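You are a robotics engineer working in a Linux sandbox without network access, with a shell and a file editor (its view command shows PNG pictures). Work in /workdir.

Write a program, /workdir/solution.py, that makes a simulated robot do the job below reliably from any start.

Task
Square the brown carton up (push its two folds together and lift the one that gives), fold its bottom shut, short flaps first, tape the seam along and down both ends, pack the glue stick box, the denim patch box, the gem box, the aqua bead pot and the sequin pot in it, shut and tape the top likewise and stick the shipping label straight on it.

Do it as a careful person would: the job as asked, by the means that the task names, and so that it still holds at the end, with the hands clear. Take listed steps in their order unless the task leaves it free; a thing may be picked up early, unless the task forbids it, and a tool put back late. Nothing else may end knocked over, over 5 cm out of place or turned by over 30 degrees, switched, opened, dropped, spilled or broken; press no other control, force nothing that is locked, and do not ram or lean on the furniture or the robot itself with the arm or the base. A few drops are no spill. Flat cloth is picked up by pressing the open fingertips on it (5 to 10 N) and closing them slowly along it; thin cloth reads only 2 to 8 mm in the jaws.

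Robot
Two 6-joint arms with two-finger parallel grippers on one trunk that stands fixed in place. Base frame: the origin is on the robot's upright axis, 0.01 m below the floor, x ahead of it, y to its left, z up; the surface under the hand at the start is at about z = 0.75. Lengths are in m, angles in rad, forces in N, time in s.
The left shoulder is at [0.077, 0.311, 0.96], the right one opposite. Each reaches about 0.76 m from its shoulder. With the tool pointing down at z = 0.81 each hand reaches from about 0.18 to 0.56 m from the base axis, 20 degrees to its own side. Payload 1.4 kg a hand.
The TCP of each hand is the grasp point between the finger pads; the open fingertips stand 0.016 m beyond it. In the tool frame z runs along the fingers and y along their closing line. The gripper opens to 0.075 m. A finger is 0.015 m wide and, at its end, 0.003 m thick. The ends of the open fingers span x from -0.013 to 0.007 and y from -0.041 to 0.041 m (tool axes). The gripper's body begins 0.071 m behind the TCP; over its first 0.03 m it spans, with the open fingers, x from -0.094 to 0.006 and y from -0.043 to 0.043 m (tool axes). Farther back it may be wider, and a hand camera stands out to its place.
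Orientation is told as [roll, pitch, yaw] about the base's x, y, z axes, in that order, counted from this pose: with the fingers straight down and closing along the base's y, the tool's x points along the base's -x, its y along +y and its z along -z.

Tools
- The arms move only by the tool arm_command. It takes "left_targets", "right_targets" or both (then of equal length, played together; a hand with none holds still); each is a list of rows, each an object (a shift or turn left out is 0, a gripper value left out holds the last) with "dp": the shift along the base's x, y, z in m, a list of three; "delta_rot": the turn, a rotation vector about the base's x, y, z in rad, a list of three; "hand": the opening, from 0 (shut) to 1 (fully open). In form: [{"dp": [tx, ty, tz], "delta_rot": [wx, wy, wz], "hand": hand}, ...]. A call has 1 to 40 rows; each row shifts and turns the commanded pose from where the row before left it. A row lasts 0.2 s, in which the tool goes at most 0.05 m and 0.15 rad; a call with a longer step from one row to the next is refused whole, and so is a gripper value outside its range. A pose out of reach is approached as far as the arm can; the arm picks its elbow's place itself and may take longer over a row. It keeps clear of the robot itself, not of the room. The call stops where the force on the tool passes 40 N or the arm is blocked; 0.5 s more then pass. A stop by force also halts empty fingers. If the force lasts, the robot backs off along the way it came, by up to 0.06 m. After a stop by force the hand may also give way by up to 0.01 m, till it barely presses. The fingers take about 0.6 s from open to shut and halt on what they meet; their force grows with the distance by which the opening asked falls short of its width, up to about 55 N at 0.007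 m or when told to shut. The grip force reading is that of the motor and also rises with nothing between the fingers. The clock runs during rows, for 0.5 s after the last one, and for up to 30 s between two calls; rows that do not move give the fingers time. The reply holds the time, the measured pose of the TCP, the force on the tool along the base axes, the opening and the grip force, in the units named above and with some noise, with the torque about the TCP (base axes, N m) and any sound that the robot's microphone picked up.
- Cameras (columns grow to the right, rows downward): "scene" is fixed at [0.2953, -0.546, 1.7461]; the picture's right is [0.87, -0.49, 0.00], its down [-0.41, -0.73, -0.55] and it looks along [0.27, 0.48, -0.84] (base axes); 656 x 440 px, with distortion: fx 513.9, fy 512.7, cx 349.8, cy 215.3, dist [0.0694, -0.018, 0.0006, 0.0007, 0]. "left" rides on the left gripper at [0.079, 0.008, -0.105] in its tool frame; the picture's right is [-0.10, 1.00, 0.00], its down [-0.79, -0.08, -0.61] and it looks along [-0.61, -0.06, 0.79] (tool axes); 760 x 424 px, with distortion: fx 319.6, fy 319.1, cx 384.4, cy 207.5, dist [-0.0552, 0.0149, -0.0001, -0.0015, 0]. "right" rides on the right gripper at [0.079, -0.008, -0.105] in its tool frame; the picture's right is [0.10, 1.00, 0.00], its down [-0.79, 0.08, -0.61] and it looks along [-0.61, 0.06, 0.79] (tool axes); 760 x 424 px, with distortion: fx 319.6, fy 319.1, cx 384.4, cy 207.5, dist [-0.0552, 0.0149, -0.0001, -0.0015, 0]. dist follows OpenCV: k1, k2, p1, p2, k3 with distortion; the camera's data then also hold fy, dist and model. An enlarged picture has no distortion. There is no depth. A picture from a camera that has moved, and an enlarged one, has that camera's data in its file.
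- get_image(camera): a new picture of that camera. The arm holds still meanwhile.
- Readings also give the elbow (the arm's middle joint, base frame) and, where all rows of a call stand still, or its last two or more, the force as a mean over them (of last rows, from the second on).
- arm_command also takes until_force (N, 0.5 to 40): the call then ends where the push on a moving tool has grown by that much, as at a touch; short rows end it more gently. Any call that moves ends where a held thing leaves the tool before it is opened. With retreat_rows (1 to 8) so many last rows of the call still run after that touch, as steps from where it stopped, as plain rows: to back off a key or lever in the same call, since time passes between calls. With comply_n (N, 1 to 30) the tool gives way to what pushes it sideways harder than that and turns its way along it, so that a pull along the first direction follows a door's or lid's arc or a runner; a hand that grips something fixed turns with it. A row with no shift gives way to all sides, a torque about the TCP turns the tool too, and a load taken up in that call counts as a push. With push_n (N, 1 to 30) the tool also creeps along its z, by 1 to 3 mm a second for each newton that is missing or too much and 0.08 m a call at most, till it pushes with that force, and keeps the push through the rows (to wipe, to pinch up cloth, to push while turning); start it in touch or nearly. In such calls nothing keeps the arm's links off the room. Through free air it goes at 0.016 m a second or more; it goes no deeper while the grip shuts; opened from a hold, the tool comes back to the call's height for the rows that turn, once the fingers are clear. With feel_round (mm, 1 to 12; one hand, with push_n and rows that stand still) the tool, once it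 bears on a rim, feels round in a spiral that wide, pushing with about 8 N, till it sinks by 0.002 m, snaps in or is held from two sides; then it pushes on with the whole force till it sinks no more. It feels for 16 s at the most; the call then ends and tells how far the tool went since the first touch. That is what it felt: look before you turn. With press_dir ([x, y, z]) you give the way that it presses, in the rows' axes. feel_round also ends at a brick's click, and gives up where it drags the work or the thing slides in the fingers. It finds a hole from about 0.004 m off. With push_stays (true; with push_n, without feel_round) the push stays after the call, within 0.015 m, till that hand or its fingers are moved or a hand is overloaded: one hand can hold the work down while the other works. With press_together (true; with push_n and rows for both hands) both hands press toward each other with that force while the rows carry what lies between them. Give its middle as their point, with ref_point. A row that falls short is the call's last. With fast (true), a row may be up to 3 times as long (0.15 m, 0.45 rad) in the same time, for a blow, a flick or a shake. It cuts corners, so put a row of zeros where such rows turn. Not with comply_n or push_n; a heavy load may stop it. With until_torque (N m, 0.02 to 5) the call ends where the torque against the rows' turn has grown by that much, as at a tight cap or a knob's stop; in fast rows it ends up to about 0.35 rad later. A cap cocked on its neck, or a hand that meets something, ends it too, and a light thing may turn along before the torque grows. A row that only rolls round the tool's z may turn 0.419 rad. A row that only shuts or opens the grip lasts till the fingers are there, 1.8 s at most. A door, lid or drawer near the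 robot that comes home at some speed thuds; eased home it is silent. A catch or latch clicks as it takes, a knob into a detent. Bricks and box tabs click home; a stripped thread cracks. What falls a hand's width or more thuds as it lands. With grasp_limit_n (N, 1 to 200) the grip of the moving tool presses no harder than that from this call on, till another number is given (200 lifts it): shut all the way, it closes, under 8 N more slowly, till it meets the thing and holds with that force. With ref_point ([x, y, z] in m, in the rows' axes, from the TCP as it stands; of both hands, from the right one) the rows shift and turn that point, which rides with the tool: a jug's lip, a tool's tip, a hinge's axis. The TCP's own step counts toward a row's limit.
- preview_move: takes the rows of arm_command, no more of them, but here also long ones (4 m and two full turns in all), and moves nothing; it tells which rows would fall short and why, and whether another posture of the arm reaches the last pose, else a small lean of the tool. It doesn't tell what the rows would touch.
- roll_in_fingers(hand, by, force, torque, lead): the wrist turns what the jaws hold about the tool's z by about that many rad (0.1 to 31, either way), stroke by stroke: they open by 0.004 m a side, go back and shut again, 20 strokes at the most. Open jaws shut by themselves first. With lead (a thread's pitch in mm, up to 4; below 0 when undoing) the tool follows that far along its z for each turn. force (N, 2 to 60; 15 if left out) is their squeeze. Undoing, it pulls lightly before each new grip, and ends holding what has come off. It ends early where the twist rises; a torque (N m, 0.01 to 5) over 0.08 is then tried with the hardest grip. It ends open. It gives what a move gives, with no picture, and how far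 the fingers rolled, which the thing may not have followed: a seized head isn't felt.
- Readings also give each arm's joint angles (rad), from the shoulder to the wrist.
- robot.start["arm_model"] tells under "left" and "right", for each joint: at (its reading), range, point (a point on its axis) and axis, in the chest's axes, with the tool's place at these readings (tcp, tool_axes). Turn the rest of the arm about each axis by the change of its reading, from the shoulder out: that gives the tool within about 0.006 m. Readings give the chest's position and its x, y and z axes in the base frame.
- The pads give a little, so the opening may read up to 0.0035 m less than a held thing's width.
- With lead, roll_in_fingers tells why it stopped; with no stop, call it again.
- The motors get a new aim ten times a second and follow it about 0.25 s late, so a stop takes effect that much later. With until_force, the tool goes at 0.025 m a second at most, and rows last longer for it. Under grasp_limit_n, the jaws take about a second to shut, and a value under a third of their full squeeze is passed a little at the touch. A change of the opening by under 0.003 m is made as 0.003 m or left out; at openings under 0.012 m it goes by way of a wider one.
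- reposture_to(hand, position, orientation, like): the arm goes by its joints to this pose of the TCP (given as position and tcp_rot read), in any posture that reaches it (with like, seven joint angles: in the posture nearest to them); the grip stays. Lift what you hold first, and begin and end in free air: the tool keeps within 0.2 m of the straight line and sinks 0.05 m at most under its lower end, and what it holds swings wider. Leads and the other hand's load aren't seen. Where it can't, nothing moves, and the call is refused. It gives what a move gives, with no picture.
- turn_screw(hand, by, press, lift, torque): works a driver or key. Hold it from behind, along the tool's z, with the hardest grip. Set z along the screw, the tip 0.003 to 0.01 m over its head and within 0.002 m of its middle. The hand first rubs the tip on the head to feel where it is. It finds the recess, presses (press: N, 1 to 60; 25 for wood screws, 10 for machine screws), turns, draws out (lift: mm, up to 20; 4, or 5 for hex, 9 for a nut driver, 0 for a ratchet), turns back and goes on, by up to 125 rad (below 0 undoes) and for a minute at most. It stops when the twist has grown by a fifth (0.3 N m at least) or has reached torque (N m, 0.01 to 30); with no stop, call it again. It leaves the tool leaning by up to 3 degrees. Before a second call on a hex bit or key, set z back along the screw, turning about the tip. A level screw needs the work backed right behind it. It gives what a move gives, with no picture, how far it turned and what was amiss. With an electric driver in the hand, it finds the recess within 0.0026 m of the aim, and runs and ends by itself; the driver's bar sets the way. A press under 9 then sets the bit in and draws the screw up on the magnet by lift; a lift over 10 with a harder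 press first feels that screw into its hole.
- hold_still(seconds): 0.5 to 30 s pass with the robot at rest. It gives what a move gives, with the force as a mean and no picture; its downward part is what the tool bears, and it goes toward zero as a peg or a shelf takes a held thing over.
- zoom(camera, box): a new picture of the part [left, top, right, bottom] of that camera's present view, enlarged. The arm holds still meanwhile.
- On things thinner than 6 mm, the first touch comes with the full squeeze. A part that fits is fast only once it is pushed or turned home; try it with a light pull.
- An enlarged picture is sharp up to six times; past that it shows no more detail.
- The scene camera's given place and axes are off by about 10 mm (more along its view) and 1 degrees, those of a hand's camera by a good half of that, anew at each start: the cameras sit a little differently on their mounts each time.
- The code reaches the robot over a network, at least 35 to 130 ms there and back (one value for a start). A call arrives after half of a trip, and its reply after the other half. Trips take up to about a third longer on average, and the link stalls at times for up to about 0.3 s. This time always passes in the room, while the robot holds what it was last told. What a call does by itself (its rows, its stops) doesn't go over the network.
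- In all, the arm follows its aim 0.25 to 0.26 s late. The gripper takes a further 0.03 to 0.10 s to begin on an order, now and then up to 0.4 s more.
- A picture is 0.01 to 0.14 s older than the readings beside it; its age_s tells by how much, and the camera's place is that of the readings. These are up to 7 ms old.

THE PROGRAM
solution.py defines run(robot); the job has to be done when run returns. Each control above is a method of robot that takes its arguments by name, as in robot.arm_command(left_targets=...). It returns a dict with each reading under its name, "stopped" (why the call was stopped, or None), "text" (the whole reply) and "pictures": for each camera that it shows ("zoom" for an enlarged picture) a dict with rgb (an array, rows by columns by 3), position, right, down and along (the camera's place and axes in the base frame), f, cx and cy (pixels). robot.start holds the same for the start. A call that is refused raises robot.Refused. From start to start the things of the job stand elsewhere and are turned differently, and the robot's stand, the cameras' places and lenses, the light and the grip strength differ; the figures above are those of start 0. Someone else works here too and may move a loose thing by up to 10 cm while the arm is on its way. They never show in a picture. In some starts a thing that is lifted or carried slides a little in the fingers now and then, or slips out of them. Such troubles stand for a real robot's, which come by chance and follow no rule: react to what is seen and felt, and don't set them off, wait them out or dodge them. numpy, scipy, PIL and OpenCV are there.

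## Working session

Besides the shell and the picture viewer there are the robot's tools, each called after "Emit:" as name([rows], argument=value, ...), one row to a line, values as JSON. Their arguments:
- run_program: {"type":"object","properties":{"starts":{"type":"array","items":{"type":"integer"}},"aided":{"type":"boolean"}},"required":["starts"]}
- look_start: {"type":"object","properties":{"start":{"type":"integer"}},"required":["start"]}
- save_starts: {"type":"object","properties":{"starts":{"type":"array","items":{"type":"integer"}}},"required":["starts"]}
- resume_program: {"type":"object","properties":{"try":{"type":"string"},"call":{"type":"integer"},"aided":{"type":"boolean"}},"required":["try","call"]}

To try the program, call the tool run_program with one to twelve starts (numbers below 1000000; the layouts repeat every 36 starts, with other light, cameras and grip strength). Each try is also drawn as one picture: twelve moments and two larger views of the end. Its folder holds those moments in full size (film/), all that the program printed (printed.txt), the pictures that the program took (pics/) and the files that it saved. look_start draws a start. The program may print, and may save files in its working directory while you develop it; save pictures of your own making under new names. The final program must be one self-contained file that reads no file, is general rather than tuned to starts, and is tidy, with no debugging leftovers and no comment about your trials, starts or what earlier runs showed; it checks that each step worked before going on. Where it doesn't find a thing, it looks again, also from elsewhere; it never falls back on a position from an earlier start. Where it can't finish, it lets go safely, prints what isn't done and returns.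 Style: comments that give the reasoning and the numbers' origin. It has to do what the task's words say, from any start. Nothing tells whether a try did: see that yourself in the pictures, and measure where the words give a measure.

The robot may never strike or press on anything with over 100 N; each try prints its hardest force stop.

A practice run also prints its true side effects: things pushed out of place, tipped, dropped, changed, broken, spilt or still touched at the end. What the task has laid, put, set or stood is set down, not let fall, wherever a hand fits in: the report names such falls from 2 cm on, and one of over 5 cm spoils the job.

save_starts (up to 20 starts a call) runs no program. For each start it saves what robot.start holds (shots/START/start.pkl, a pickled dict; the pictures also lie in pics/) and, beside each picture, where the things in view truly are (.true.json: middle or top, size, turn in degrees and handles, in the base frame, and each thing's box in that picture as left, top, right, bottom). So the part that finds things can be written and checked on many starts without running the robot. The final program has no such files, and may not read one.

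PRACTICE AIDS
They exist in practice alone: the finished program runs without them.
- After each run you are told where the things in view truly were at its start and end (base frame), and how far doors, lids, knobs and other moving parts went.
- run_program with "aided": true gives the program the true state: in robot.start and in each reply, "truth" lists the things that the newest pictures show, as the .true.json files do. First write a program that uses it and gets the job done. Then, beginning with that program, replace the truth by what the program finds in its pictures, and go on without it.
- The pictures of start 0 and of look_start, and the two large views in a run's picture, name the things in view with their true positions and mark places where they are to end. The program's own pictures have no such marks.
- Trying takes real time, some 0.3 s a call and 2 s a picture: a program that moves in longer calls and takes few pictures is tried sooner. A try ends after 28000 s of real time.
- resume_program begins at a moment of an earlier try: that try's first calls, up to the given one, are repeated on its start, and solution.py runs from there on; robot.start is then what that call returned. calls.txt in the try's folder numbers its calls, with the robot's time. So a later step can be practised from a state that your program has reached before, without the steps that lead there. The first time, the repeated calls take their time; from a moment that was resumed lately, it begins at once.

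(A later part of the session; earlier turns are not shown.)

View /workdir/dev/m.png

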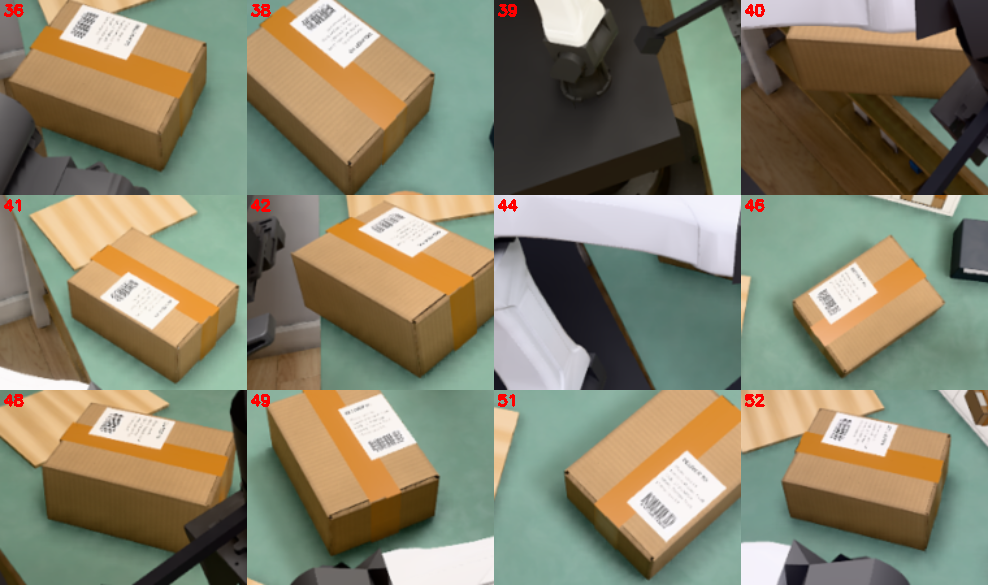

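```bash
cd /workdir && wc -l dev/k[0-9]*.py && cat dev/J && cat dev/k10_base.py && cat dev/k95_main.py
```

```text
   229 dev/k10_base.py
   158 dev/k20_arms.py
   222 dev/k30_plan.py
   112 dev/k40_things.py
   103 dev/k45_calib.py
   239 dev/k50_bench.py
   166 dev/k60_eyes.py
   244 dev/k65_find.py
   346 dev/k70_carton.py
   147 dev/k75_flaps.py
   183 dev/k80_tape.py
   165 dev/k85_pack.py
   155 dev/k90_label.py
   124 dev/k95_main.py
  2593 total
#!/bin/bash
# J "python settings" start [run call]
cd /workdir; echo "$1" > dev/set.py; python3 dev/build.py job.py,set.py $2 $3 $4 && python3 dev/names.py
import contextlib
import copy
import itertools

import cv2
import numpy as np
from scipy import ndimage, sparse
from scipy.optimize import least_squares
from scipy.sparse.csgraph import connected_components
from scipy.sparse.linalg import spsolve
from scipy.spatial.transform import Rotation

# ----------------------------------------------------------------------------
# Geometry helpers (they all take stacks of vectors and poses as well)
# ----------------------------------------------------------------------------
EX, EY, EZ = np.eye(3)
ZERO = np.zeros(3)
DEG = np.pi / 180
SIDES = LEFT, RIGHT = "left", "right"
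OTHER = {LEFT: RIGHT, RIGHT: LEFT}
TOOL_DOWN = np.diag([-1.0, 1.0, -1.0])  # tool axes at roll = pitch = yaw = 0


class Failed(Exception):
    """A step did not work and could not be put right."""


def require(condition, trouble):
    if not condition:
        raise Failed(trouble)


def vec(*parts):
    return np.stack(np.broadcast_arrays(*parts), -1).astype(float)


def dot(a, b):
    return np.sum(np.multiply(a, b), -1)


def length(v):
    return np.sqrt(dot(v, v))


def unit(v):
    return np.asarray(v, float) / np.maximum(length(v), 1e-12)[..., None]


def apply(matrix, v):
    return np.einsum("...ij,...j->...i", matrix, np.asarray(v, float))


def transposed(matrix):
    return np.swapaxes(matrix, -1, -2)


def skew(v):
    return np.cross(np.eye(3), np.asarray(v, float)[..., None, :])


def rot(axis, angle=1.0):
    w = np.asarray(axis, float) * np.asarray(angle, float)[..., None]
    a, K = length(w)[..., None, None], skew(w)
    return np.eye(3) + np.sinc(a / np.pi) * K + 0.5 * np.sinc(a / (2 * np.pi)) ** 2 * (K @ K)


def rotvec(matrix):
    return Rotation.from_matrix(matrix.reshape(-1, 3, 3)).as_rotvec().reshape(matrix.shape[:-1])


def wrap(angle, period=2 * np.pi):
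    return (angle + period / 2) % period - period / 2


def excess(value, limit, scale):
    """A cost that is 0 up to the limit and reaches 1 a `scale` beyond it (below it, if that is negative)."""
    return np.maximum((value - limit) / scale, 0) ** 3


def grid(*axes):
    return [a.ravel() for a in np.meshgrid(*axes, indexing="ij")]


class Pose:
    """A rigid frame, or a stack of them: origin p and axes R (columns)."""

    def __init__(self, p=ZERO, R=np.eye(3)):
        p, R = np.asarray(p, float), np.asarray(R, float)
        self.shape = np.broadcast_shapes(p.shape[:-1], R.shape[:-2])
        self.p, self.R = np.broadcast_to(p, self.shape + (3,)), np.broadcast_to(R, self.shape + (3, 3))

    def __matmul__(self, other):
        if isinstance(other, Pose):
            return Pose(self @ other.p, self.R @ other.R)
        return self.p + apply(self.R, other)

    def __getitem__(self, index):
        return Pose(self.p[index], self.R[index])

    def __len__(self):
        return self.shape[0]

    def inv(self):
        return Pose(-apply(transposed(self.R), self.p), transposed(self.R))

    def shifted(self, d):
        return Pose(self.p + d, self.R)

    def turned(self, w, about=None):
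        about = self.p if about is None else np.asarray(about, float)
        return Pose(about + apply(rot(w), self.p - about), rot(w) @ self.R)

    def turn_to(self, other):
        return rotvec(other.R @ transposed(self.R))

    def toward(self, other, share):
        share = np.asarray(share, float)[..., None]
        return Pose(self.p + share * (other.p - self.p), rot(share * self.turn_to(other)) @ self.R)

    def gap(self, other):
        return vec(length(other.p - self.p), length(self.turn_to(other)))

    @property
    def yaw(self):
        return np.arctan2(self.R[..., 1, 0], self.R[..., 0, 0])


def stacked(poses, axis=0):
    return Pose(*[np.stack(np.broadcast_arrays(*parts), axis) for parts in zip(*[(pose.p, pose.R) for pose in poses])])


def planar(x, y, z, yaw):
    return Pose(vec(x, y, z), rot(EZ, yaw))


def nudge(change):
    """The pose that six numbers stand for: a shift and a rotation vector."""
    return Pose(change[..., :3], rot(change[..., 3:6]))


def axes(z, x):
    """Right-handed axes from their z and roughly their x. For a tool: the fingers and the camera's side."""
    z = unit(z)
    x = unit(x - z * dot(x, z)[..., None])
    return vec(x, np.cross(z, x), z)


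def down(yaw=0.0, lean=0.0, roll=0.0):
    """Fingers down, their tips swung by `lean` away from the camera and by `roll` to the left."""
    return rot(EZ, yaw) @ rot(EX, roll) @ rot(-EY, lean) @ TOOL_DOWN


# ----------------------------------------------------------------------------
# Arm kinematics (lengths and ranges are those of robot.start["arm_model"])
# ----------------------------------------------------------------------------
ARM_ROOT = {LEFT: vec(0.06, 0.3, 0.96), RIGHT: vec(0.06, -0.3, 0.96)}
# How far each base truly stands from there, and each joint from its reading; calibrate() measures both.
ROOT_SHIFT, JOINT_ZERO = dict.fromkeys(SIDES, ZERO), dict.fromkeys(SIDES, np.zeros(6))
MIRROR = {LEFT: -1.0, RIGHT: 1.0}
SHOULDER_OUT, FOREARM_KINK = 0.02, 0.2402
LINKS = UPPER_ARM, FOREARM, WRIST_LINK = vec(0.264, 0.2522, 0.074)
WRIST_TO_TCP = vec(0.044, 0.0, 0.1663)  # tool axes, from where the last two joint axes cross
JOINT_LOW = vec(-2.583, -1.536, 0.035, -1.536, 0.035, -2.059)
JOINT_HIGH = vec(3.019, 2.059, 3.054, 1.536, 3.107, 2.059)


def arm_posture(side, pose):
    """Joint angles for a TCP pose, and the margin to the nearest limit (rad)."""
    root, mirror = ARM_ROOT[side] + ROOT_SHIFT[side], MIRROR[side]
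    wrist = pose @ -WRIST_TO_TCP - root
    out = unit(wrist * (1, 1, 0))
    fingers = pose.R[..., 2]
    pitch = np.arctan2(dot(fingers, out), fingers[..., 2]) % (2 * np.pi)
    sin, cos = np.sin(pitch)[..., None], np.cos(pitch)[..., None]
    normal = sin * EZ - cos * out
    swing = np.arcsin(np.clip(dot(fingers, np.cross(EZ, out)), -1, 1))
    roll = np.arctan2(-dot(pose.R[..., 1], normal), -dot(pose.R[..., 0], normal))
    span = wrist - WRIST_LINK * (sin * out + cos * EZ) - SHOULDER_OUT * out
    cos_bend = (dot(span, span) - UPPER_ARM**2 - FOREARM**2) / (2 * UPPER_ARM * FOREARM)
    bend = np.arccos(np.clip(cos_bend, -1, 1))
    upper = (np.arctan2(dot(span, out), span[..., 2])
             - np.arctan2(FOREARM * np.sin(bend), UPPER_ARM + FOREARM * np.cos(bend)))
    q = vec(mirror * np.arctan2(out[..., 1], out[..., 0]), upper, bend + FOREARM_KINK,
            pitch - upper - bend - FOREARM_KINK, np.pi / 2 - mirror * swing, -mirror * roll)
    # A nearly straight elbow counts as a limit too: there the arm can neither yield nor go on.
    stretch = bend - 0.2 - 3 * np.maximum(cos_bend - 1, 0)
    return q, np.minimum(np.minimum(q - JOINT_LOW, JOINT_HIGH - q).min(-1), stretch)


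def link_pitches(q):
    """How far upper arm, forearm and wrist link lean from the vertical."""
    return np.cumsum(q[..., 1:4], -1) - (0, FOREARM_KINK, 0)


def link_frames(side, q):
    """Frames at the starts of the three links (z along each), and the TCP's."""
    heading, pitches = rot(EZ, MIRROR[side] * q[..., 0]), link_pitches(q)
    frames, at = [], ARM_ROOT[side] + ROOT_SHIFT[side] + SHOULDER_OUT * heading[..., 0]
    for i, link in enumerate(LINKS):
        frames.append(Pose(at, heading @ rot(EY, pitches[..., i])))
        at = frames[-1] @ (link * EZ)
    R = frames[-1].R @ rot(EX, MIRROR[side] * (q[..., 4] - np.pi / 2)) @ rot(EZ, MIRROR[side] * q[..., 5])
    return frames + [Pose(at + apply(R, WRIST_TO_TCP), R)]


def tool_pose(side, q):
    return link_frames(side, np.asarray(q))[-1]


def bearing(side, q, efforts):
    """The joint torques for `efforts`: forces that the hand exerts, each with its point in tool axes."""
    here, nudged = tool_pose(side, q[..., None, :]), tool_pose(side, q[..., None, :] + 1e-5 * np.eye(6))
    return sum((nudged @ point - here @ point) @ force for force, point in efforts) / 1e-5


def margin(side, pose):
    return arm_posture(side, pose)[1]


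def weight_torque(side, q):
    """What the arm's own weight does to each joint: about 8 N of hand, and 4, 7 and 11 N more up the arm."""
    torque = bearing(side, q, [(-8 * EZ, vec(-0.035, 0, -0.115))])
    torque[1:4] += np.cumsum((np.sin(link_pitches(q)) * (5.8, 2.75, 0.24))[::-1])[::-1]
    return torque


def read_pose(reply, side):
    turn = Rotation.from_euler("xyz", reply[side + "_tcp_rot"]).as_matrix()
    return Pose(reply[side + "_position"] + ROOT_SHIFT[side], turn @ TOOL_DOWN)


# ----------------------------------------------------------------------------
# The job
# ----------------------------------------------------------------------------
def taping_wish(x, y, yaw):
    """The left hand fits beside the gun only with the seam at a slant, which grows with the carton's place to the left."""
    return ((x - 0.445) / 0.03) ** 2 + ((y + 0.05) / 0.06) ** 2 + ((yaw - 54 - 120 * y) / 7) ** 2


def rate_closing(bench):
    folded = bench.carton.sheared(np.pi / 2).changed(flaps={(bench.carton.up, SHORT_WALLS): 85 * DEG})
    return rate_taping(bench.supposing(carton=folded)) + plan_tuck(bench.supposing(carton=folded))[0]


def fold_short_flaps(bench, end):
    if bench.carton.up is None:
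        square_up(bench)
    bring_carton(bench, end, lambda there: plan_fold(there, 125 * DEG)[0] + rate_closing(there), taping_wish)
    # One that is more than some 15 degrees short of level jams the long flaps.
    for depth, enough in ((125, 77), (130, 77), (130, 74), (None, 72)):
        if bench.carton.flaps[end, SHORT_WALLS].min() > enough * DEG:
            return
        require(depth, "a short flap springs back")
        if plan_fold(bench, depth * DEG)[0] > 3:
            bring_carton(bench, end, lambda there: plan_fold(there, depth * DEG)[0], wish_to_stay(bench))
        was_jammed = depth > 125 and bench.carton.flaps[end, SHORT_WALLS].min() < 45 * DEG
        if bench.carton.flaps[end, LONG_WALLS].max() > (1 if was_jammed else 7) * DEG and bench.carton.flaps[end, SHORT_WALLS].min() < 15 * DEG:
            bend_flaps(bench, [dict(zip(SIDES, LONG_WALLS[::order])) for order in (1, -1)], APART)
        # Pushed by fingertips, the open tube would shear until its short flaps stand between the long ones.
        for wall in SHORT_WALLS if end == BOTTOM else ():
            if bench.carton.flaps[end, wall] < 15 * DEG:
                bend_flaps(bench, [{side: wall} for side in SIDES], INWARD)
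        fold_pair(bench, depth * DEG)


def shut_long_flaps(bench, end):
    if bench.carton.flaps[end, LONG_WALLS].max() < 20 * DEG and bench.carton.flaps[end, SHORT_WALLS].min() < 72 * DEG:
        fold_short_flaps(bench, end)
    bring_carton(bench, end, rate_closing, taping_wish)
    for wall in LONG_WALLS:
        if (angle := bench.carton.flaps[end, wall] / DEG) < -15:
            bend_flaps(bench, [{side: wall} for side in SIDES], (*np.linspace(angle, 25, 4)[1:], 0))
    fold_long_flaps(bench)
    require(bench.carton.flaps[end, LONG_WALLS].min() > 40 * DEG, "a long flap stayed up")


def tape(bench, end):
    if bench.carton.up != end or bench.carton.flaps[end, LONG_WALLS].min() < 40 * DEG:
        shut_long_flaps(bench, end)
    if rate_taping(bench) > 4:
        bring_carton(bench, None, rate_taping, taping_wish)
    tape_seam(bench)


JOB = [("finding the things", survey), ("laying the tape gun ready", park_gun), ("squaring the carton up", square_up),
       ("folding the short bottom flaps", lambda bench: fold_short_flaps(bench, BOTTOM)),
       ("folding the long bottom flaps", lambda bench: shut_long_flaps(bench, BOTTOM)),
       ("taping the bottom", lambda bench: tape(bench, BOTTOM)), ("turning the carton over", roll_over), ("packing", pack),
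       ("folding the short top flaps", lambda bench: fold_short_flaps(bench, TOP)),
       ("folding the long top flaps", lambda bench: shut_long_flaps(bench, TOP)),
       ("taping the top", lambda bench: tape(bench, TOP)), ("sticking the label on", stick_label)]
TIDYING = "putting the tape gun back", return_gun
TRIES = 5


@contextlib.contextmanager
def reporting(what):
    """Whatever goes wrong, a failed check, a refusal or a fit without data, the hands still have to be brought to safety."""
    try:
        yield
    except Exception as trouble:
        print(f"While {what}: {trouble}.")


def back_off(bench):
    """Stop pushing, put back what is held, let go and bring both hands to rest, as far as that goes."""
    arms = bench.arms
    for side in SIDES:
        with reporting("easing off"):
            arms.press({side: ZERO})
        arms.anchor(side)
        with contextlib.suppress(Failed):
            bench.check_hold(side)
    for side in sorted(SIDES, key=lambda side: side in bench.held):
        with reporting("letting go"):
            if not len(bench.load[side]):
                arms.jaws({side: min(arms.opening(side) + 0.03, FULL_OPENING) if arms.opening(side) > 0.001 else 0.01})
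            bench.withdraw(side)
        with reporting("backing off"):
            if side in bench.held:
                bench.set_down(side, bench.held[side][2])
            bench.rest(side)


def look_again(bench):
    """After a mishap, see how the carton stands and where anything that was lost has got to."""
    require(not bench.held, "a hand is still full")
    find_carton(bench)
    if GUN not in bench.places:
        find(bench, GUN, bench.let_go_at)
    if set(ITEMS) - set(map(ITEM_OF.get, bench.places)) - bench.packed:
        take_stock(bench)


def attempt(bench, what, step):
    bench.arms.berth = 0.0
    for again in range(TRIES):
        with reporting(what):
            if again and step is not survey:
                look_again(bench)
            step(bench)
            return True
        back_off(bench)
    return False


def run(robot):
    bench = Bench(robot)
    left_over = list(itertools.dropwhile(lambda step: attempt(bench, *step), JOB))
    if bench.gun_home is not None and not attempt(bench, *TIDYING):
        left_over.append(TIDYING)
    back_off(bench)
    print("Not done: " + ", ".join(what for what, _ in left_over) + "." if left_over else "The carton is packed, taped and labelled.")
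```

```bash
cd /workdir && cat dev/k80_tape.py && cat dev/k30_plan.py
```

```text
# ----------------------------------------------------------------------------
# The tape gun
# ----------------------------------------------------------------------------
HANDLE_WIDTH, HANDLE_OPENING = 0.022, 0.05
# For taping the hand has to hold the gun the other way round than it can take it from where it lies.
# In that carrying grip the fingers' backs, which slope by 42 degrees, have to clear the roll.
CARRY_GRIPS = stacked([Pose((-0.067 - 0.038 * np.tan(42 * DEG - lean), -0.027, 0.027), down(0, lean)) for lean in np.arange(-20, 21, 5) * DEG])
TAPING_GRIP = Pose((-0.08, -0.027, 0.024), down(np.pi, 0))


def take_gun(bench, grips, *destinations):
    def plans():
        strokes = stacked([bench.places[GUN] @ grips @ Pose(-0.06 * EZ)] + [place @ grips for place in (bench.places[GUN], *destinations)], 1)
        score, plan = bench.without(GUN).weigh({RIGHT: (strokes, 20 * length(grips.p - TAPING_GRIP.p))}, {RIGHT: HANDLE_OPENING}, alone=True)
        return [(score, (plan,))]

    plan, = approach(bench, GUN, "take the tape gun", plans, HANDLE_OPENING)
    bench.take(RIGHT, GUN, plan[RIGHT][1], HANDLE_WIDTH, 200)


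def check_gun_in_hand(bench):
    """See how the gun sits. The pads fix it across the handle, but it may slide and swing between them."""
    bench.check_hold(RIGHT)
    (_, pose, origin), (parts, inside, outside, _) = bench.held[RIGHT], LOOKS[GUN]
    views, hand = bench.views(RIGHT), bench.arms.pose(RIGHT)
    x, quality = fit_outline(views, lambda x: hand @ nudge(x) @ pose @ parts[:1], (0.008, 0.002, 0.006, 0.01, 0.06, 0.01), inside, outside,
                             reaches=(40, 30, 20, 10, 5, 5))
    if quality > GOOD_FIT:
        bench.note_hold(RIGHT, GUN, nudge(x) @ pose, origin)


def park_gun(bench):
    """Lay the gun crosswise at the right, out of the way and where the hand can take it either way round."""
    x, y, yaw = grid(np.arange(0.3, 0.53, 0.02), np.arange(-0.6, -0.35, 0.02), np.arange(-180, 180, 10) * DEG)
    places = planar(x, y, bench.table, yaw) @ Pose(-TAPING_GRIP.p * (1, 1, 0))
    points, others = places[:, None] @ GUN_SHAPE.balls()[:, :3], bench.without(GUN)
    cost = (((x - 0.39) / 0.1) ** 2 + excess(points[..., 1].max(-1), -0.45, 0.08) + crowding(others, points, 0.06)
            + excess(bench.carton.boxes().distance(points).min(-1), 0.1, -0.04) + footing(bench, places @ GUN_CENTRE + 0.03 * EX))
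    grips = stacked([TAPING_GRIP, *CARRY_GRIPS[4::4]])
    plan = others.choose("park the tape gun", {RIGHT: (places[:, None] @ grips, cost)}, {RIGHT: HANDLE_OPENING})
    place = plan[RIGHT][0] @ TAPING_GRIP.inv()
    take_gun(bench, CARRY_GRIPS, place)
    if bench.gun_home is None:
        bench.gun_home = bench.held[RIGHT][2]
    bench.set_down(RIGHT, place)


def return_gun(bench):
    home = bench.gun_home
    take_gun(bench, CARRY_GRIPS, home)
    bench.set_down(RIGHT, home)
    has_moved(bench, GUN, [RIGHT])
    require((home.gap(bench.places[GUN]) < (0.02, 0.15)).all(), "the tape gun is not back in its place")


def gun_on_lid(x, z, lean):
    return Pose(vec(x, 0, z), rot(-EY, lean) @ axes(EY, -EZ)) @ Pose(-ROLLER)


# The roller's way in the lid's frame: x, z, lean of the gun in degrees, and push along x and z.
END = LONG / 2 + CARD + ROLLER_RADIUS
ROLL_FORCE, PIN_FORCE = 5.0, 19.0
UP_FIRST_END = {lean: [(-END - 0.03, -0.048, lean, 0, 0), (-END - 0.004, -0.05, lean, 0, 0), (-END, -0.052, lean, ROLL_FORCE, 0),
                       (-END, -0.006, lean, ROLL_FORCE, 0)] for lean in (40, 28, 16)}  # more upright, the roll clears a low thing
OVER_THE_EDGE = [(-END, -0.006, 32, 0, 0), (-END + 0.002, 0.016, 25, 0, 0)]
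FIRST_HALF = [(-0.112, 0.016, 10, 0, 0), (-0.111, 0.0125, 10, 0, -ROLL_FORCE), (-0.015, 0.0125, 10, 0, -ROLL_FORCE)]
SECOND_HALF = [(0.05, 0.0125, 10, 0, -ROLL_FORCE), (0.118, 0.0125, 0, 0, -ROLL_FORCE), (0.118, 0.0125, 0, 0, 0)]
DOWN_LAST_END = [(END + 0.006, 0.016, -30, 0, 0), (END + 0.008, -0.012, -54, 0, 0), (END, -0.012, -54, 0, 0),
                 (END, -0.012, -54, -ROLL_FORCE, 0), (END, -0.062, -54, -ROLL_FORCE, 0)]
CUT = [(END, -0.07, -50, -2, 0), (END + 0.006, -0.07, -22, -2, 0)]
CLEAR = [(END + 0.03, -0.06, -22, 0, 0), (END + 0.03, 0.045, -12, 0, 0), (0.0, 0.05, 15, 0, 0)]


def gun_stroke(bench, way):
    x, z, lean = np.transpose(way)[:3]
    return bench.carton.lid @ gun_on_lid(x, z, lean * DEG) @ bench.held[RIGHT][1].inv()


def gun_pushes(bench, way):
    along, up = np.transpose(way)[3:]
    return apply(bench.carton.lid.R, vec(along, 0, up))


def roller_miss(bench):
    """How far the roller is from where it is wanted, in the lid's axes."""
    arms = bench.arms
    return (arms.pose(RIGHT) @ arms.point[RIGHT] - arms.aim[RIGHT] @ arms.point[RIGHT]) @ bench.carton.lid.R


def roll_tape(bench, way):
    """Lead the roller along a way. Returns whether tape was heard to come off the roll."""
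    heard = ""
    for pose, push in zip(gun_stroke(bench, way), gun_pushes(bench, way)):
        bench.arms.move({RIGHT: pose}, speed=0.025 if push.any() else 0.05, push={RIGHT: push})
        heard += bench.arms.reply.get("heard") or ""
        bench.check_hold(RIGHT)
        require(push[2] > -1 or length(roller_miss(bench)) < 0.022, "the roller has left the seam")
    return "rip" in heard


def plan_beside_gun(bench, way, holds, cost, opening, force):
    """The best of the left hand's `holds` on the lid (poses of its fingertips) while the gun goes its `way`."""
    way, pressing = way[:1] + way, np.r_[0, np.ones(len(way))][:, None]
    strokes = bench.carton.lid @ holds[:, None].shifted(0.05 * (1 - pressing) * EZ) @ Pose(-TIP)
    return bench.weigh({RIGHT: (gun_stroke(bench, way)[None], 0), LEFT: (strokes, cost)}, {LEFT: opening, RIGHT: HANDLE_WIDTH},
                       pushes={LEFT: -force * pressing * EZ, RIGHT: gun_pushes(bench, way)})


def plan_straddle(bench):
    lean, twist, face = grid(np.arange(0, 60, 5) * DEG, np.arange(-20, 21, 10) * DEG, (0, np.pi))
    holds = Pose((0.06, 0, 0), rot(EZ, twist) @ rot(EY, lean) @ rot(EZ, face) @ TOOL_DOWN)
    return plan_beside_gun(bench, FIRST_HALF, holds, (lean - 0.5) ** 2 + twist**2, FULL_OPENING, HOLD_FORCE)


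def plan_pin(bench):
    """A fingertip pins the carton to the table; near a corner it would only be a pivot."""
    x, attitude = grid((0.0, 0.05, 0.08, 0.105), range(len(ATTITUDES)))
    holds = Pose(vec(x, -0.066, 0), ATTITUDES[attitude])
    way = SECOND_HALF[-1:] + DOWN_LAST_END + CUT[1:] + CLEAR[:2]
    return plan_beside_gun(bench, way, holds, 0.5 * tilt(holds.R) ** 2 + (x / 0.08) ** 2, 0, PIN_FORCE)


def as_taping(bench):
    """The bench as it will be, with the flaps down and the gun in the hand."""
    held = {RIGHT: (GUN, TAPING_GRIP.inv(), None), **bench.held}
    return bench.without(GUN).supposing(carton=bench.carton.changed(flaps={bench.carton.up: np.pi / 2}), held=held,
                                        load={LEFT: NO_BALLS, RIGHT: GUN_SHAPE.at(held[RIGHT][1]).balls()})


def plan_first_end(bench):
    return min((bench.weigh({RIGHT: (gun_stroke(bench, way)[None], (40 - lean) / 30)}, {RIGHT: HANDLE_WIDTH}, alone=True)[0], way)
               for lean, way in UP_FIRST_END.items())


def rate_taping(bench):
    return sum(plan(as_taping(bench))[0] for plan in (plan_first_end, plan_straddle, plan_pin))


def tape_seam(bench):
    """Up the right end, along the seam and down the left end, while the left hand holds the flaps down and steadies the carton."""
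    arms = bench.arms
    take_gun(bench, TAPING_GRIP[None])

    def plans():
        scores, (way, hold, _) = zip(*[plan(as_taping(bench)) for plan in (plan_first_end, plan_straddle, plan_pin)])
        return [(sum(scores), ({RIGHT: gun_stroke(bench, way), LEFT: hold[LEFT].shifted(0.02 * EZ)}, way, hold[LEFT]))]

    _, up_first_end, hold = approach(bench, CARTON, "tape the seam", plans, {LEFT: FULL_OPENING})
    check_gun_in_hand(bench)
    ajar, shut = bench.carton, as_taping(bench).carton
    arms.move({LEFT: hold[1]}, speed=0.05, push={LEFT: -HOLD_FORCE * EZ})
    bench.carton = shut
    ran = [roll_tape(bench, up_first_end)]
    # Pressed on the end, the roller tells better than the pictures where that is.
    bench.carton = shut.changed(shut.pose.shifted(np.clip(roller_miss(bench)[0], -0.012, 0.012) * shut.lid.R[:, 0]))
    ran.append(roll_tape(bench, OVER_THE_EDGE + FIRST_HALF))
    arms.press({LEFT: ZERO})
    arms.move({LEFT: hold[0]})
    bench.rest(LEFT)
    ran.append(roll_tape(bench, SECOND_HALF))
    pin = bench.decide("steady the carton", [plan_pin(bench)])[LEFT]
    bench.travel({LEFT: pin[0]}, {LEFT: 0})
    arms.move({LEFT: pin[1]}, speed=0.05)
    arms.press({LEFT: -PIN_FORCE * EZ}, rows=6)
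    ran.append(roll_tape(bench, DOWN_LAST_END + CUT + CLEAR[:2]))
    arms.press({LEFT: ZERO})
    arms.move({LEFT: pin[0]})
    bench.rest(LEFT)
    roll_tape(bench, CLEAR[2:])
    bench.set_down(RIGHT, bench.held[RIGHT][2])
    views = find_carton(bench, ajar)
    require(all(ran), "the tape was not heard to run all the way")  # neither camera gets round to the far end
    require(tape_shows(views, bench.carton), "the tape does not hold the seam shut")


def tape_shows(views, carton):
    """Whether the flaps are down and the seam is, all along, of a deeper colour than the card beside it (by 0.2 to 0.4 if taped)."""
    x = np.linspace(-0.1, 0.1, 11)[:, None]
    on, beside = [[np.median(sample(view.saturation, view.project(carton.lid @ vec(x, y * vec(-1, -0.7, 0.7, 1), 0)), unseen), 1)
                   for view in views] for y, unseen in ((0.013, 0), (0.06, 1))]
    return carton.flaps[carton.up].min() > 85 * DEG and np.subtract(on, beside).max(0).min() > 0.13


# ----------------------------------------------------------------------------
# Keeping clear: the arms as balls, everything else as boxes
# ----------------------------------------------------------------------------
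TIP = vec(0.001, 0, 0.016)  # middle of the shut fingertips, tool axes
# x, y, z and radius in mm, measured in pictures of one hand taken by the other.
FINGER_BALLS = np.array([[1, 1, 12, 4], [0, 2, 0, 6], [-11, 1, -2, 5], [-1, 3, -16, 7], [-24, 2, -16, 6],
                         [-4, 7, -33, 11], [-22, 5, -32, 9], [-41, 4, -34, 9], [-62, 6, -46, 9],
                         [-8, 12, -56, 16], [-44, 12, -56, 16], [-80, 12, -57, 16]]) / 1000
HAND_BALLS = np.array([[-18, 26, -76, 18], [-18, -26, -76, 18], [-70, 26, -76, 18], [-70, -26, -76, 18],
                       [-44, 0, -100, 32], [-44, 0, -132, 32], [-44, 0, -166, 36],
                       [83, 0, -123, 29], [45, 0, -120, 12], [12, 0, -115, 12]]) / 1000
LINK_BALLS = [np.array([[0, 0, 140, 50], [0, 0, 205, 50], [0, 0, 264, 62]]) / 1000,
              np.array([[-45, 0, 60, 42], [-32, 0, 115, 40], [-19, 0, 170, 40], [-9, 0, 212, 42]]) / 1000,
              np.array([[0, 0, 0, 48], [-35, 0, 38, 32], [-62, 0, 74, 44]]) / 1000]
AT_TIP = 6  # so many of the first balls make up the fingertips


class Boxes:
    """Oriented boxes: a stack of poses with their half sizes."""

    def __init__(self, pose=Pose(np.zeros((0, 3))), half=np.zeros((0, 3))):
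        self.pose = Pose(np.reshape(pose.p, (-1, 3)), np.reshape(pose.R, (-1, 3, 3)))
        self.half = np.reshape(half, (-1, 3))

    @classmethod
    def spanning(cls, *ranges):
        """From (x0, x1, y0, y1, z0, z1) for each box."""
        ranges = np.reshape(ranges, (-1, 3, 2))
        return cls(Pose(ranges.mean(-1)), np.ptp(ranges, axis=-1) / 2)

    def __add__(self, other):
        pose = Pose(np.vstack([self.pose.p, other.pose.p]), np.vstack([self.pose.R, other.pose.R]))
        return Boxes(pose, np.vstack([self.half, other.half]))

    def __getitem__(self, index):
        return Boxes(self.pose[index], self.half[index])

    def at(self, pose):
        return Boxes(pose @ self.pose, self.half)

    def distance(self, points):
        flat = np.reshape(points, (-1, 3)).T
        nearest = np.full(flat.shape[1], 1.0)
        for centre, turn, half in zip(self.pose.p, self.pose.R, self.half):
            out = np.abs(turn.T @ flat - (centre @ turn)[:, None]) - half[:, None]
            nearest = np.minimum(nearest, np.sqrt((np.maximum(out, 0) ** 2).sum(0)) + np.minimum(out.max(0), 0))
        return nearest.reshape(np.shape(points)[:-1])

    def hide(self, eye, points):
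        """Which points lie behind one of the boxes, taken as thin sheets."""
        near, far = self.pose.inv() @ eye, self.pose.inv() @ points[..., None, :]
        share = near[:, 2:] / (near[:, 2:] - far[..., 2:])
        return ((np.abs(share - 0.5) < 0.5) & (np.abs(near + share * (far - near)) < self.half)).all(-1).any(-1)

    def corners(self):
        return self.pose[:, None] @ (self.half[:, None] * vec(*grid(*[(-1, 1)] * 3)))

    def balls(self, size=0.02):
        """Balls that fill the boxes, for things that a hand carries."""
        found = []
        for pose, half in zip(self.pose, self.half):
            radius = np.clip(half.min(), 0.005, size)
            inner = np.maximum(half - radius, 0)
            points = vec(*grid(*[np.linspace(-h, h, int(np.ceil(h / size - 0.2)) + 1) for h in inner]))
            found.append(np.c_[pose @ (points - points.mean(0)), np.full(len(points), radius)])
        return np.vstack(found)


HOPELESS = 40.0  # score of a stroke that is out of reach or would collide
NO_BALLS = np.zeros((0, 4))
# The stand, the trunk and the two arms' bases, as preview_move outlines them.
ROBOT_BODY = Boxes.spanning((-0.2, 0.16, -0.42, 0.42, 0.3, 0.85), (-0.2, 0, -0.2, 0.2, 0.85, 1.7),
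                            (0.01, 0.11, 0.25, 0.35, 0.85, 1.0), (0.01, 0.11, -0.35, -0.25, 0.85, 1.0))


def arm_balls(side, q, opening, load=NO_BALLS):
    """Centres (..., n, 3) and radii of the balls of an arm: fingertips first, then hand, links and load."""
    frames = link_frames(side, q[..., None, :])
    fingers = np.repeat(FINGER_BALLS + (0, opening / 2, 0, 0), 2, 0)
    fingers[1::2, 1] *= -1
    parts = list(zip([frames[3]] + frames[2::-1] + [frames[3]],
                     [np.vstack([fingers, HAND_BALLS])] + LINK_BALLS[::-1] + [load]))
    return (np.concatenate([frame @ balls[:, :3] for frame, balls in parts], -2),
            np.concatenate([balls[:, 3] for _, balls in parts]))


class Arm:
    """An arm with its jaws at an `opening`, carrying the balls `load` and exerting `efforts`. `berth` is added room to the robot itself."""

    def __init__(self, side, opening, load, efforts, berth):
        self.side, self.opening, self.load, self.berth = side, opening, load, berth
        self.efforts = [(force, point) for force, point in efforts if force.any()]

    def true_balls(self, q):
        return arm_balls(self.side, q, self.opening, self.load)

    def sent_balls(self, q):
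        """Where its command lies. The robot keeps clear of itself by that, and cuts short the rows that don't."""
        bend = bearing(self.side, q, self.efforts) / JOINT_STIFFNESS if self.efforts else 0
        centres, radii = arm_balls(self.side, q + bend - JOINT_ZERO[self.side], self.opening)
        return centres - ROOT_SHIFT[self.side], radii + self.berth

    def at(self, pose):
        q = arm_posture(self.side, pose)[0]
        return self.true_balls(q), self.sent_balls(q)


def gaps_between(balls, fixed_balls):
    (centres, radii), (others, sizes) = balls, fixed_balls
    squared = dot(centres, centres)[..., None] + dot(others, others) - 2 * centres @ others.T
    return np.sqrt(np.abs(squared)) - radii[:, None] - sizes


class Space:
    """What an `arm` has to keep clear of.

    `avoid` is never to be touched. `work` may be touched by the fingertips and the load, and come the
    closer to the hand the nearer it is to the tips. `other` holds the other arm's balls, if it is near.
    """

    def __init__(self, arm, avoid, work=Boxes(), other=None):
        self.side, self.arm, self.avoid, self.work, self.other = arm.side, arm, avoid, work, other

    def spare(self, q, firmness=1):
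        """By how much (m) each posture is clearer than it needs to be. Overlaps with `avoid` count `firmness` times."""
        (centres, radii), sent = self.arm.true_balls(q), self.arm.sent_balls(q)
        own = slice(AT_TIP, len(radii) - len(self.arm.load))
        from_tip = length(centres[..., own, :] - centres[..., :2, :].mean(-2, keepdims=True)) - self.arm.opening / 2
        gaps = (self.avoid + ROBOT_BODY).distance(centres) - radii
        spares = [np.minimum(gaps, firmness * gaps) - 0.012,
                  self.work.distance(centres[..., own, :]) - radii[own] - np.clip(0.15 * (from_tip - 0.06), -0.005, 0.012),
                  3 * (ROBOT_BODY.distance(sent[0]) - sent[1] - 0.013)]
        if self.other:
            # The robot wants some 0.015 round the links, 0.03 to a finger, and each command leads by 0.006 for friction.
            thinner, thicker = np.sort(np.broadcast_arrays(radii[:len(sent[1]), None], radii[:len(sent[1])]), 0)
            wanted = 0.005 + (thicker > HAND_BALLS[:, 3].max()) * np.maximum(0.043 - thinner, 0.025)
            spares += [gaps_between((centres, radii), self.other[0]).min(-1) - 0.016,
                       2 * (gaps_between(sent, self.other[1]) - wanted).min(-1)]
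        return np.min([spare.min(-1) for spare in spares], 0)

    def route(self, start, goal):
        """A clear way between two poses as a list of poses."""
        rng = np.random.default_rng(0)
        ends = np.clip(arm_posture(self.side, stacked([start, goal]))[0], JOINT_LOW, JOINT_HIGH)
        firmness = 6  # a finger that goes right through a flap overlaps it by a few millimetres only
        at_ends = np.minimum(self.spare(ends, firmness) - 0.002, 0.006)
        shares = np.linspace(0, 1, 37)[1:, None]
        shares -= 0.09 * np.sin(2 * np.pi * shares)  # closer together near the ends, where there is least room
        # Each way runs through two postures. The first ones tried are straight on, raised, and drawn in toward the shoulder.
        both = stacked([start, goal])
        up, back = (values[:, None, None] for values in grid((0.03, 0.07, 0.12, 0.2), (0, 0.2, 0.4)))
        tries = np.concatenate([[np.linspace(*ends, 4)[1:3]], arm_posture(self.side, both.shifted(up * EZ + back * (ARM_ROOT[self.side] - both.p) * (1, 1, 0)))[0]])
        for attempt in range(20):
            tries = np.clip(tries, np.minimum(JOINT_LOW + (0.1, 0.1, 0.5, 0.1, 0.1, 0.1), ends.min(0)),
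                            np.maximum(JOINT_HIGH - 0.1, ends.max(0)))
            legs = np.diff(np.insert(tries, (0, 2), ends, axis=1), axis=1)
            spans = length(legs * (2, 2, 1.5, 1, 1, 0.4))[:, None] + 1e-9
            q = ends[0] + np.clip((shares * spans.sum(-1, keepdims=True) - spans.cumsum(-1)) / spans + 1, 0, 1) @ legs
            poses = tool_pose(self.side, q)
            away = length(poses.p[..., None, :] - both.p)
            need = np.minimum((at_ends * np.exp(-(away / 0.05) ** 2 * (at_ends < 0)) + 0.15 * away).min(-1), 0.012)
            short = np.maximum(need - self.spare(q, firmness), 0)
            # The rows give poses, not joints, so the way must not need a second posture for any of them.
            short += 0.05 * (np.abs(arm_posture(self.side, poses)[0] - q).max(-1) > 0.01)
            best = (300 * (short.max(1) + 3 * short.mean(1)) + spans.sum((1, 2))).argsort()[:4]
            if short[best[0]].max() < 0.002 and attempt != 1:
                break
            spread = rng.choice([0.05, 0.15, 0.4], (56, 1, 1))
            noise = rng.normal(size=(56, 2, 6)) * 0.7 + rng.normal(size=(56, 1, 6)) * 0.7
            tries = np.concatenate([tries[best], tries[np.repeat(best, (26, 10, 10, 10))] + spread * noise])
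        if short[best[0]].max() > 0.014:
            raise Failed(f"the {self.side} hand has no clear way to {np.round(goal.p, 3)}")
        return list(poses[best[0]][:-1]) + [goal]


def best_stroke(spaces, strokes, cost):
    """Index and score of the best among strokes, a (candidates, steps) stack of TCP poses, with a space per step.

    To its `cost` is added: 0 if it is well within reach and clear, about 1 where it only just is, more beyond.
    """
    bound = np.broadcast_to(cost, len(strokes)).astype(float)
    room = np.full(len(strokes), np.inf)
    for step in range(len(spaces)):
        alive = np.flatnonzero((room > 0) & (bound < HOPELESS))
        room[alive] = np.minimum(room[alive], margin(spaces[0].side, strokes[alive, step]))
    bound += np.where(room > 0, excess(room, 0.25, -0.16), HOPELESS)
    order, best = np.argsort(bound), (0, HOPELESS)
    steps = list(range(len(spaces)))
    for first in range(0, len(order), 150):
        batch = order[first:first + 150]
        if bound[batch[0]] >= best[1]:
            break
        score = bound[batch]
        for step in list(steps):
            space = spaces[step]
            spare = space.spare(arm_posture(space.side, strokes[batch, step])[0])
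            score = np.maximum(score, bound[batch] + excess(spare, 0.008, -0.012))
            keep = score < best[1]
            batch, score = batch[keep], score[keep]
            if keep.mean() < 0.5:  # the step that rules out most is tried first from now on
                steps.insert(0, steps.pop(steps.index(step)))
            if not len(batch):
                break
        else:
            best = batch[score.argmin()], score.min()
    return best


def tilt(R):
    return np.arccos(np.clip(-R[..., 2, 2], -1, 1))


def overhang(R, toward, up=EZ):
    """By what angle the shut fingers lean out over their tip in a direction. One of their edges slopes by 42 degrees."""
    edges = apply(R[..., None, :, :], [[0, 0.13, -1], [0, -0.13, -1], [-0.9, 0.13, -1], [-0.9, -0.13, -1]])
    return np.arctan2(dot(edges, toward), dot(edges, up)).max(-1)


# The ways to hold the hand among which a step chooses.
ATTITUDES = down(*grid(np.arange(-165, 181, 15) * DEG, np.arange(-40, 101, 10) * DEG, np.arange(-70, 71, 10) * DEG))
```

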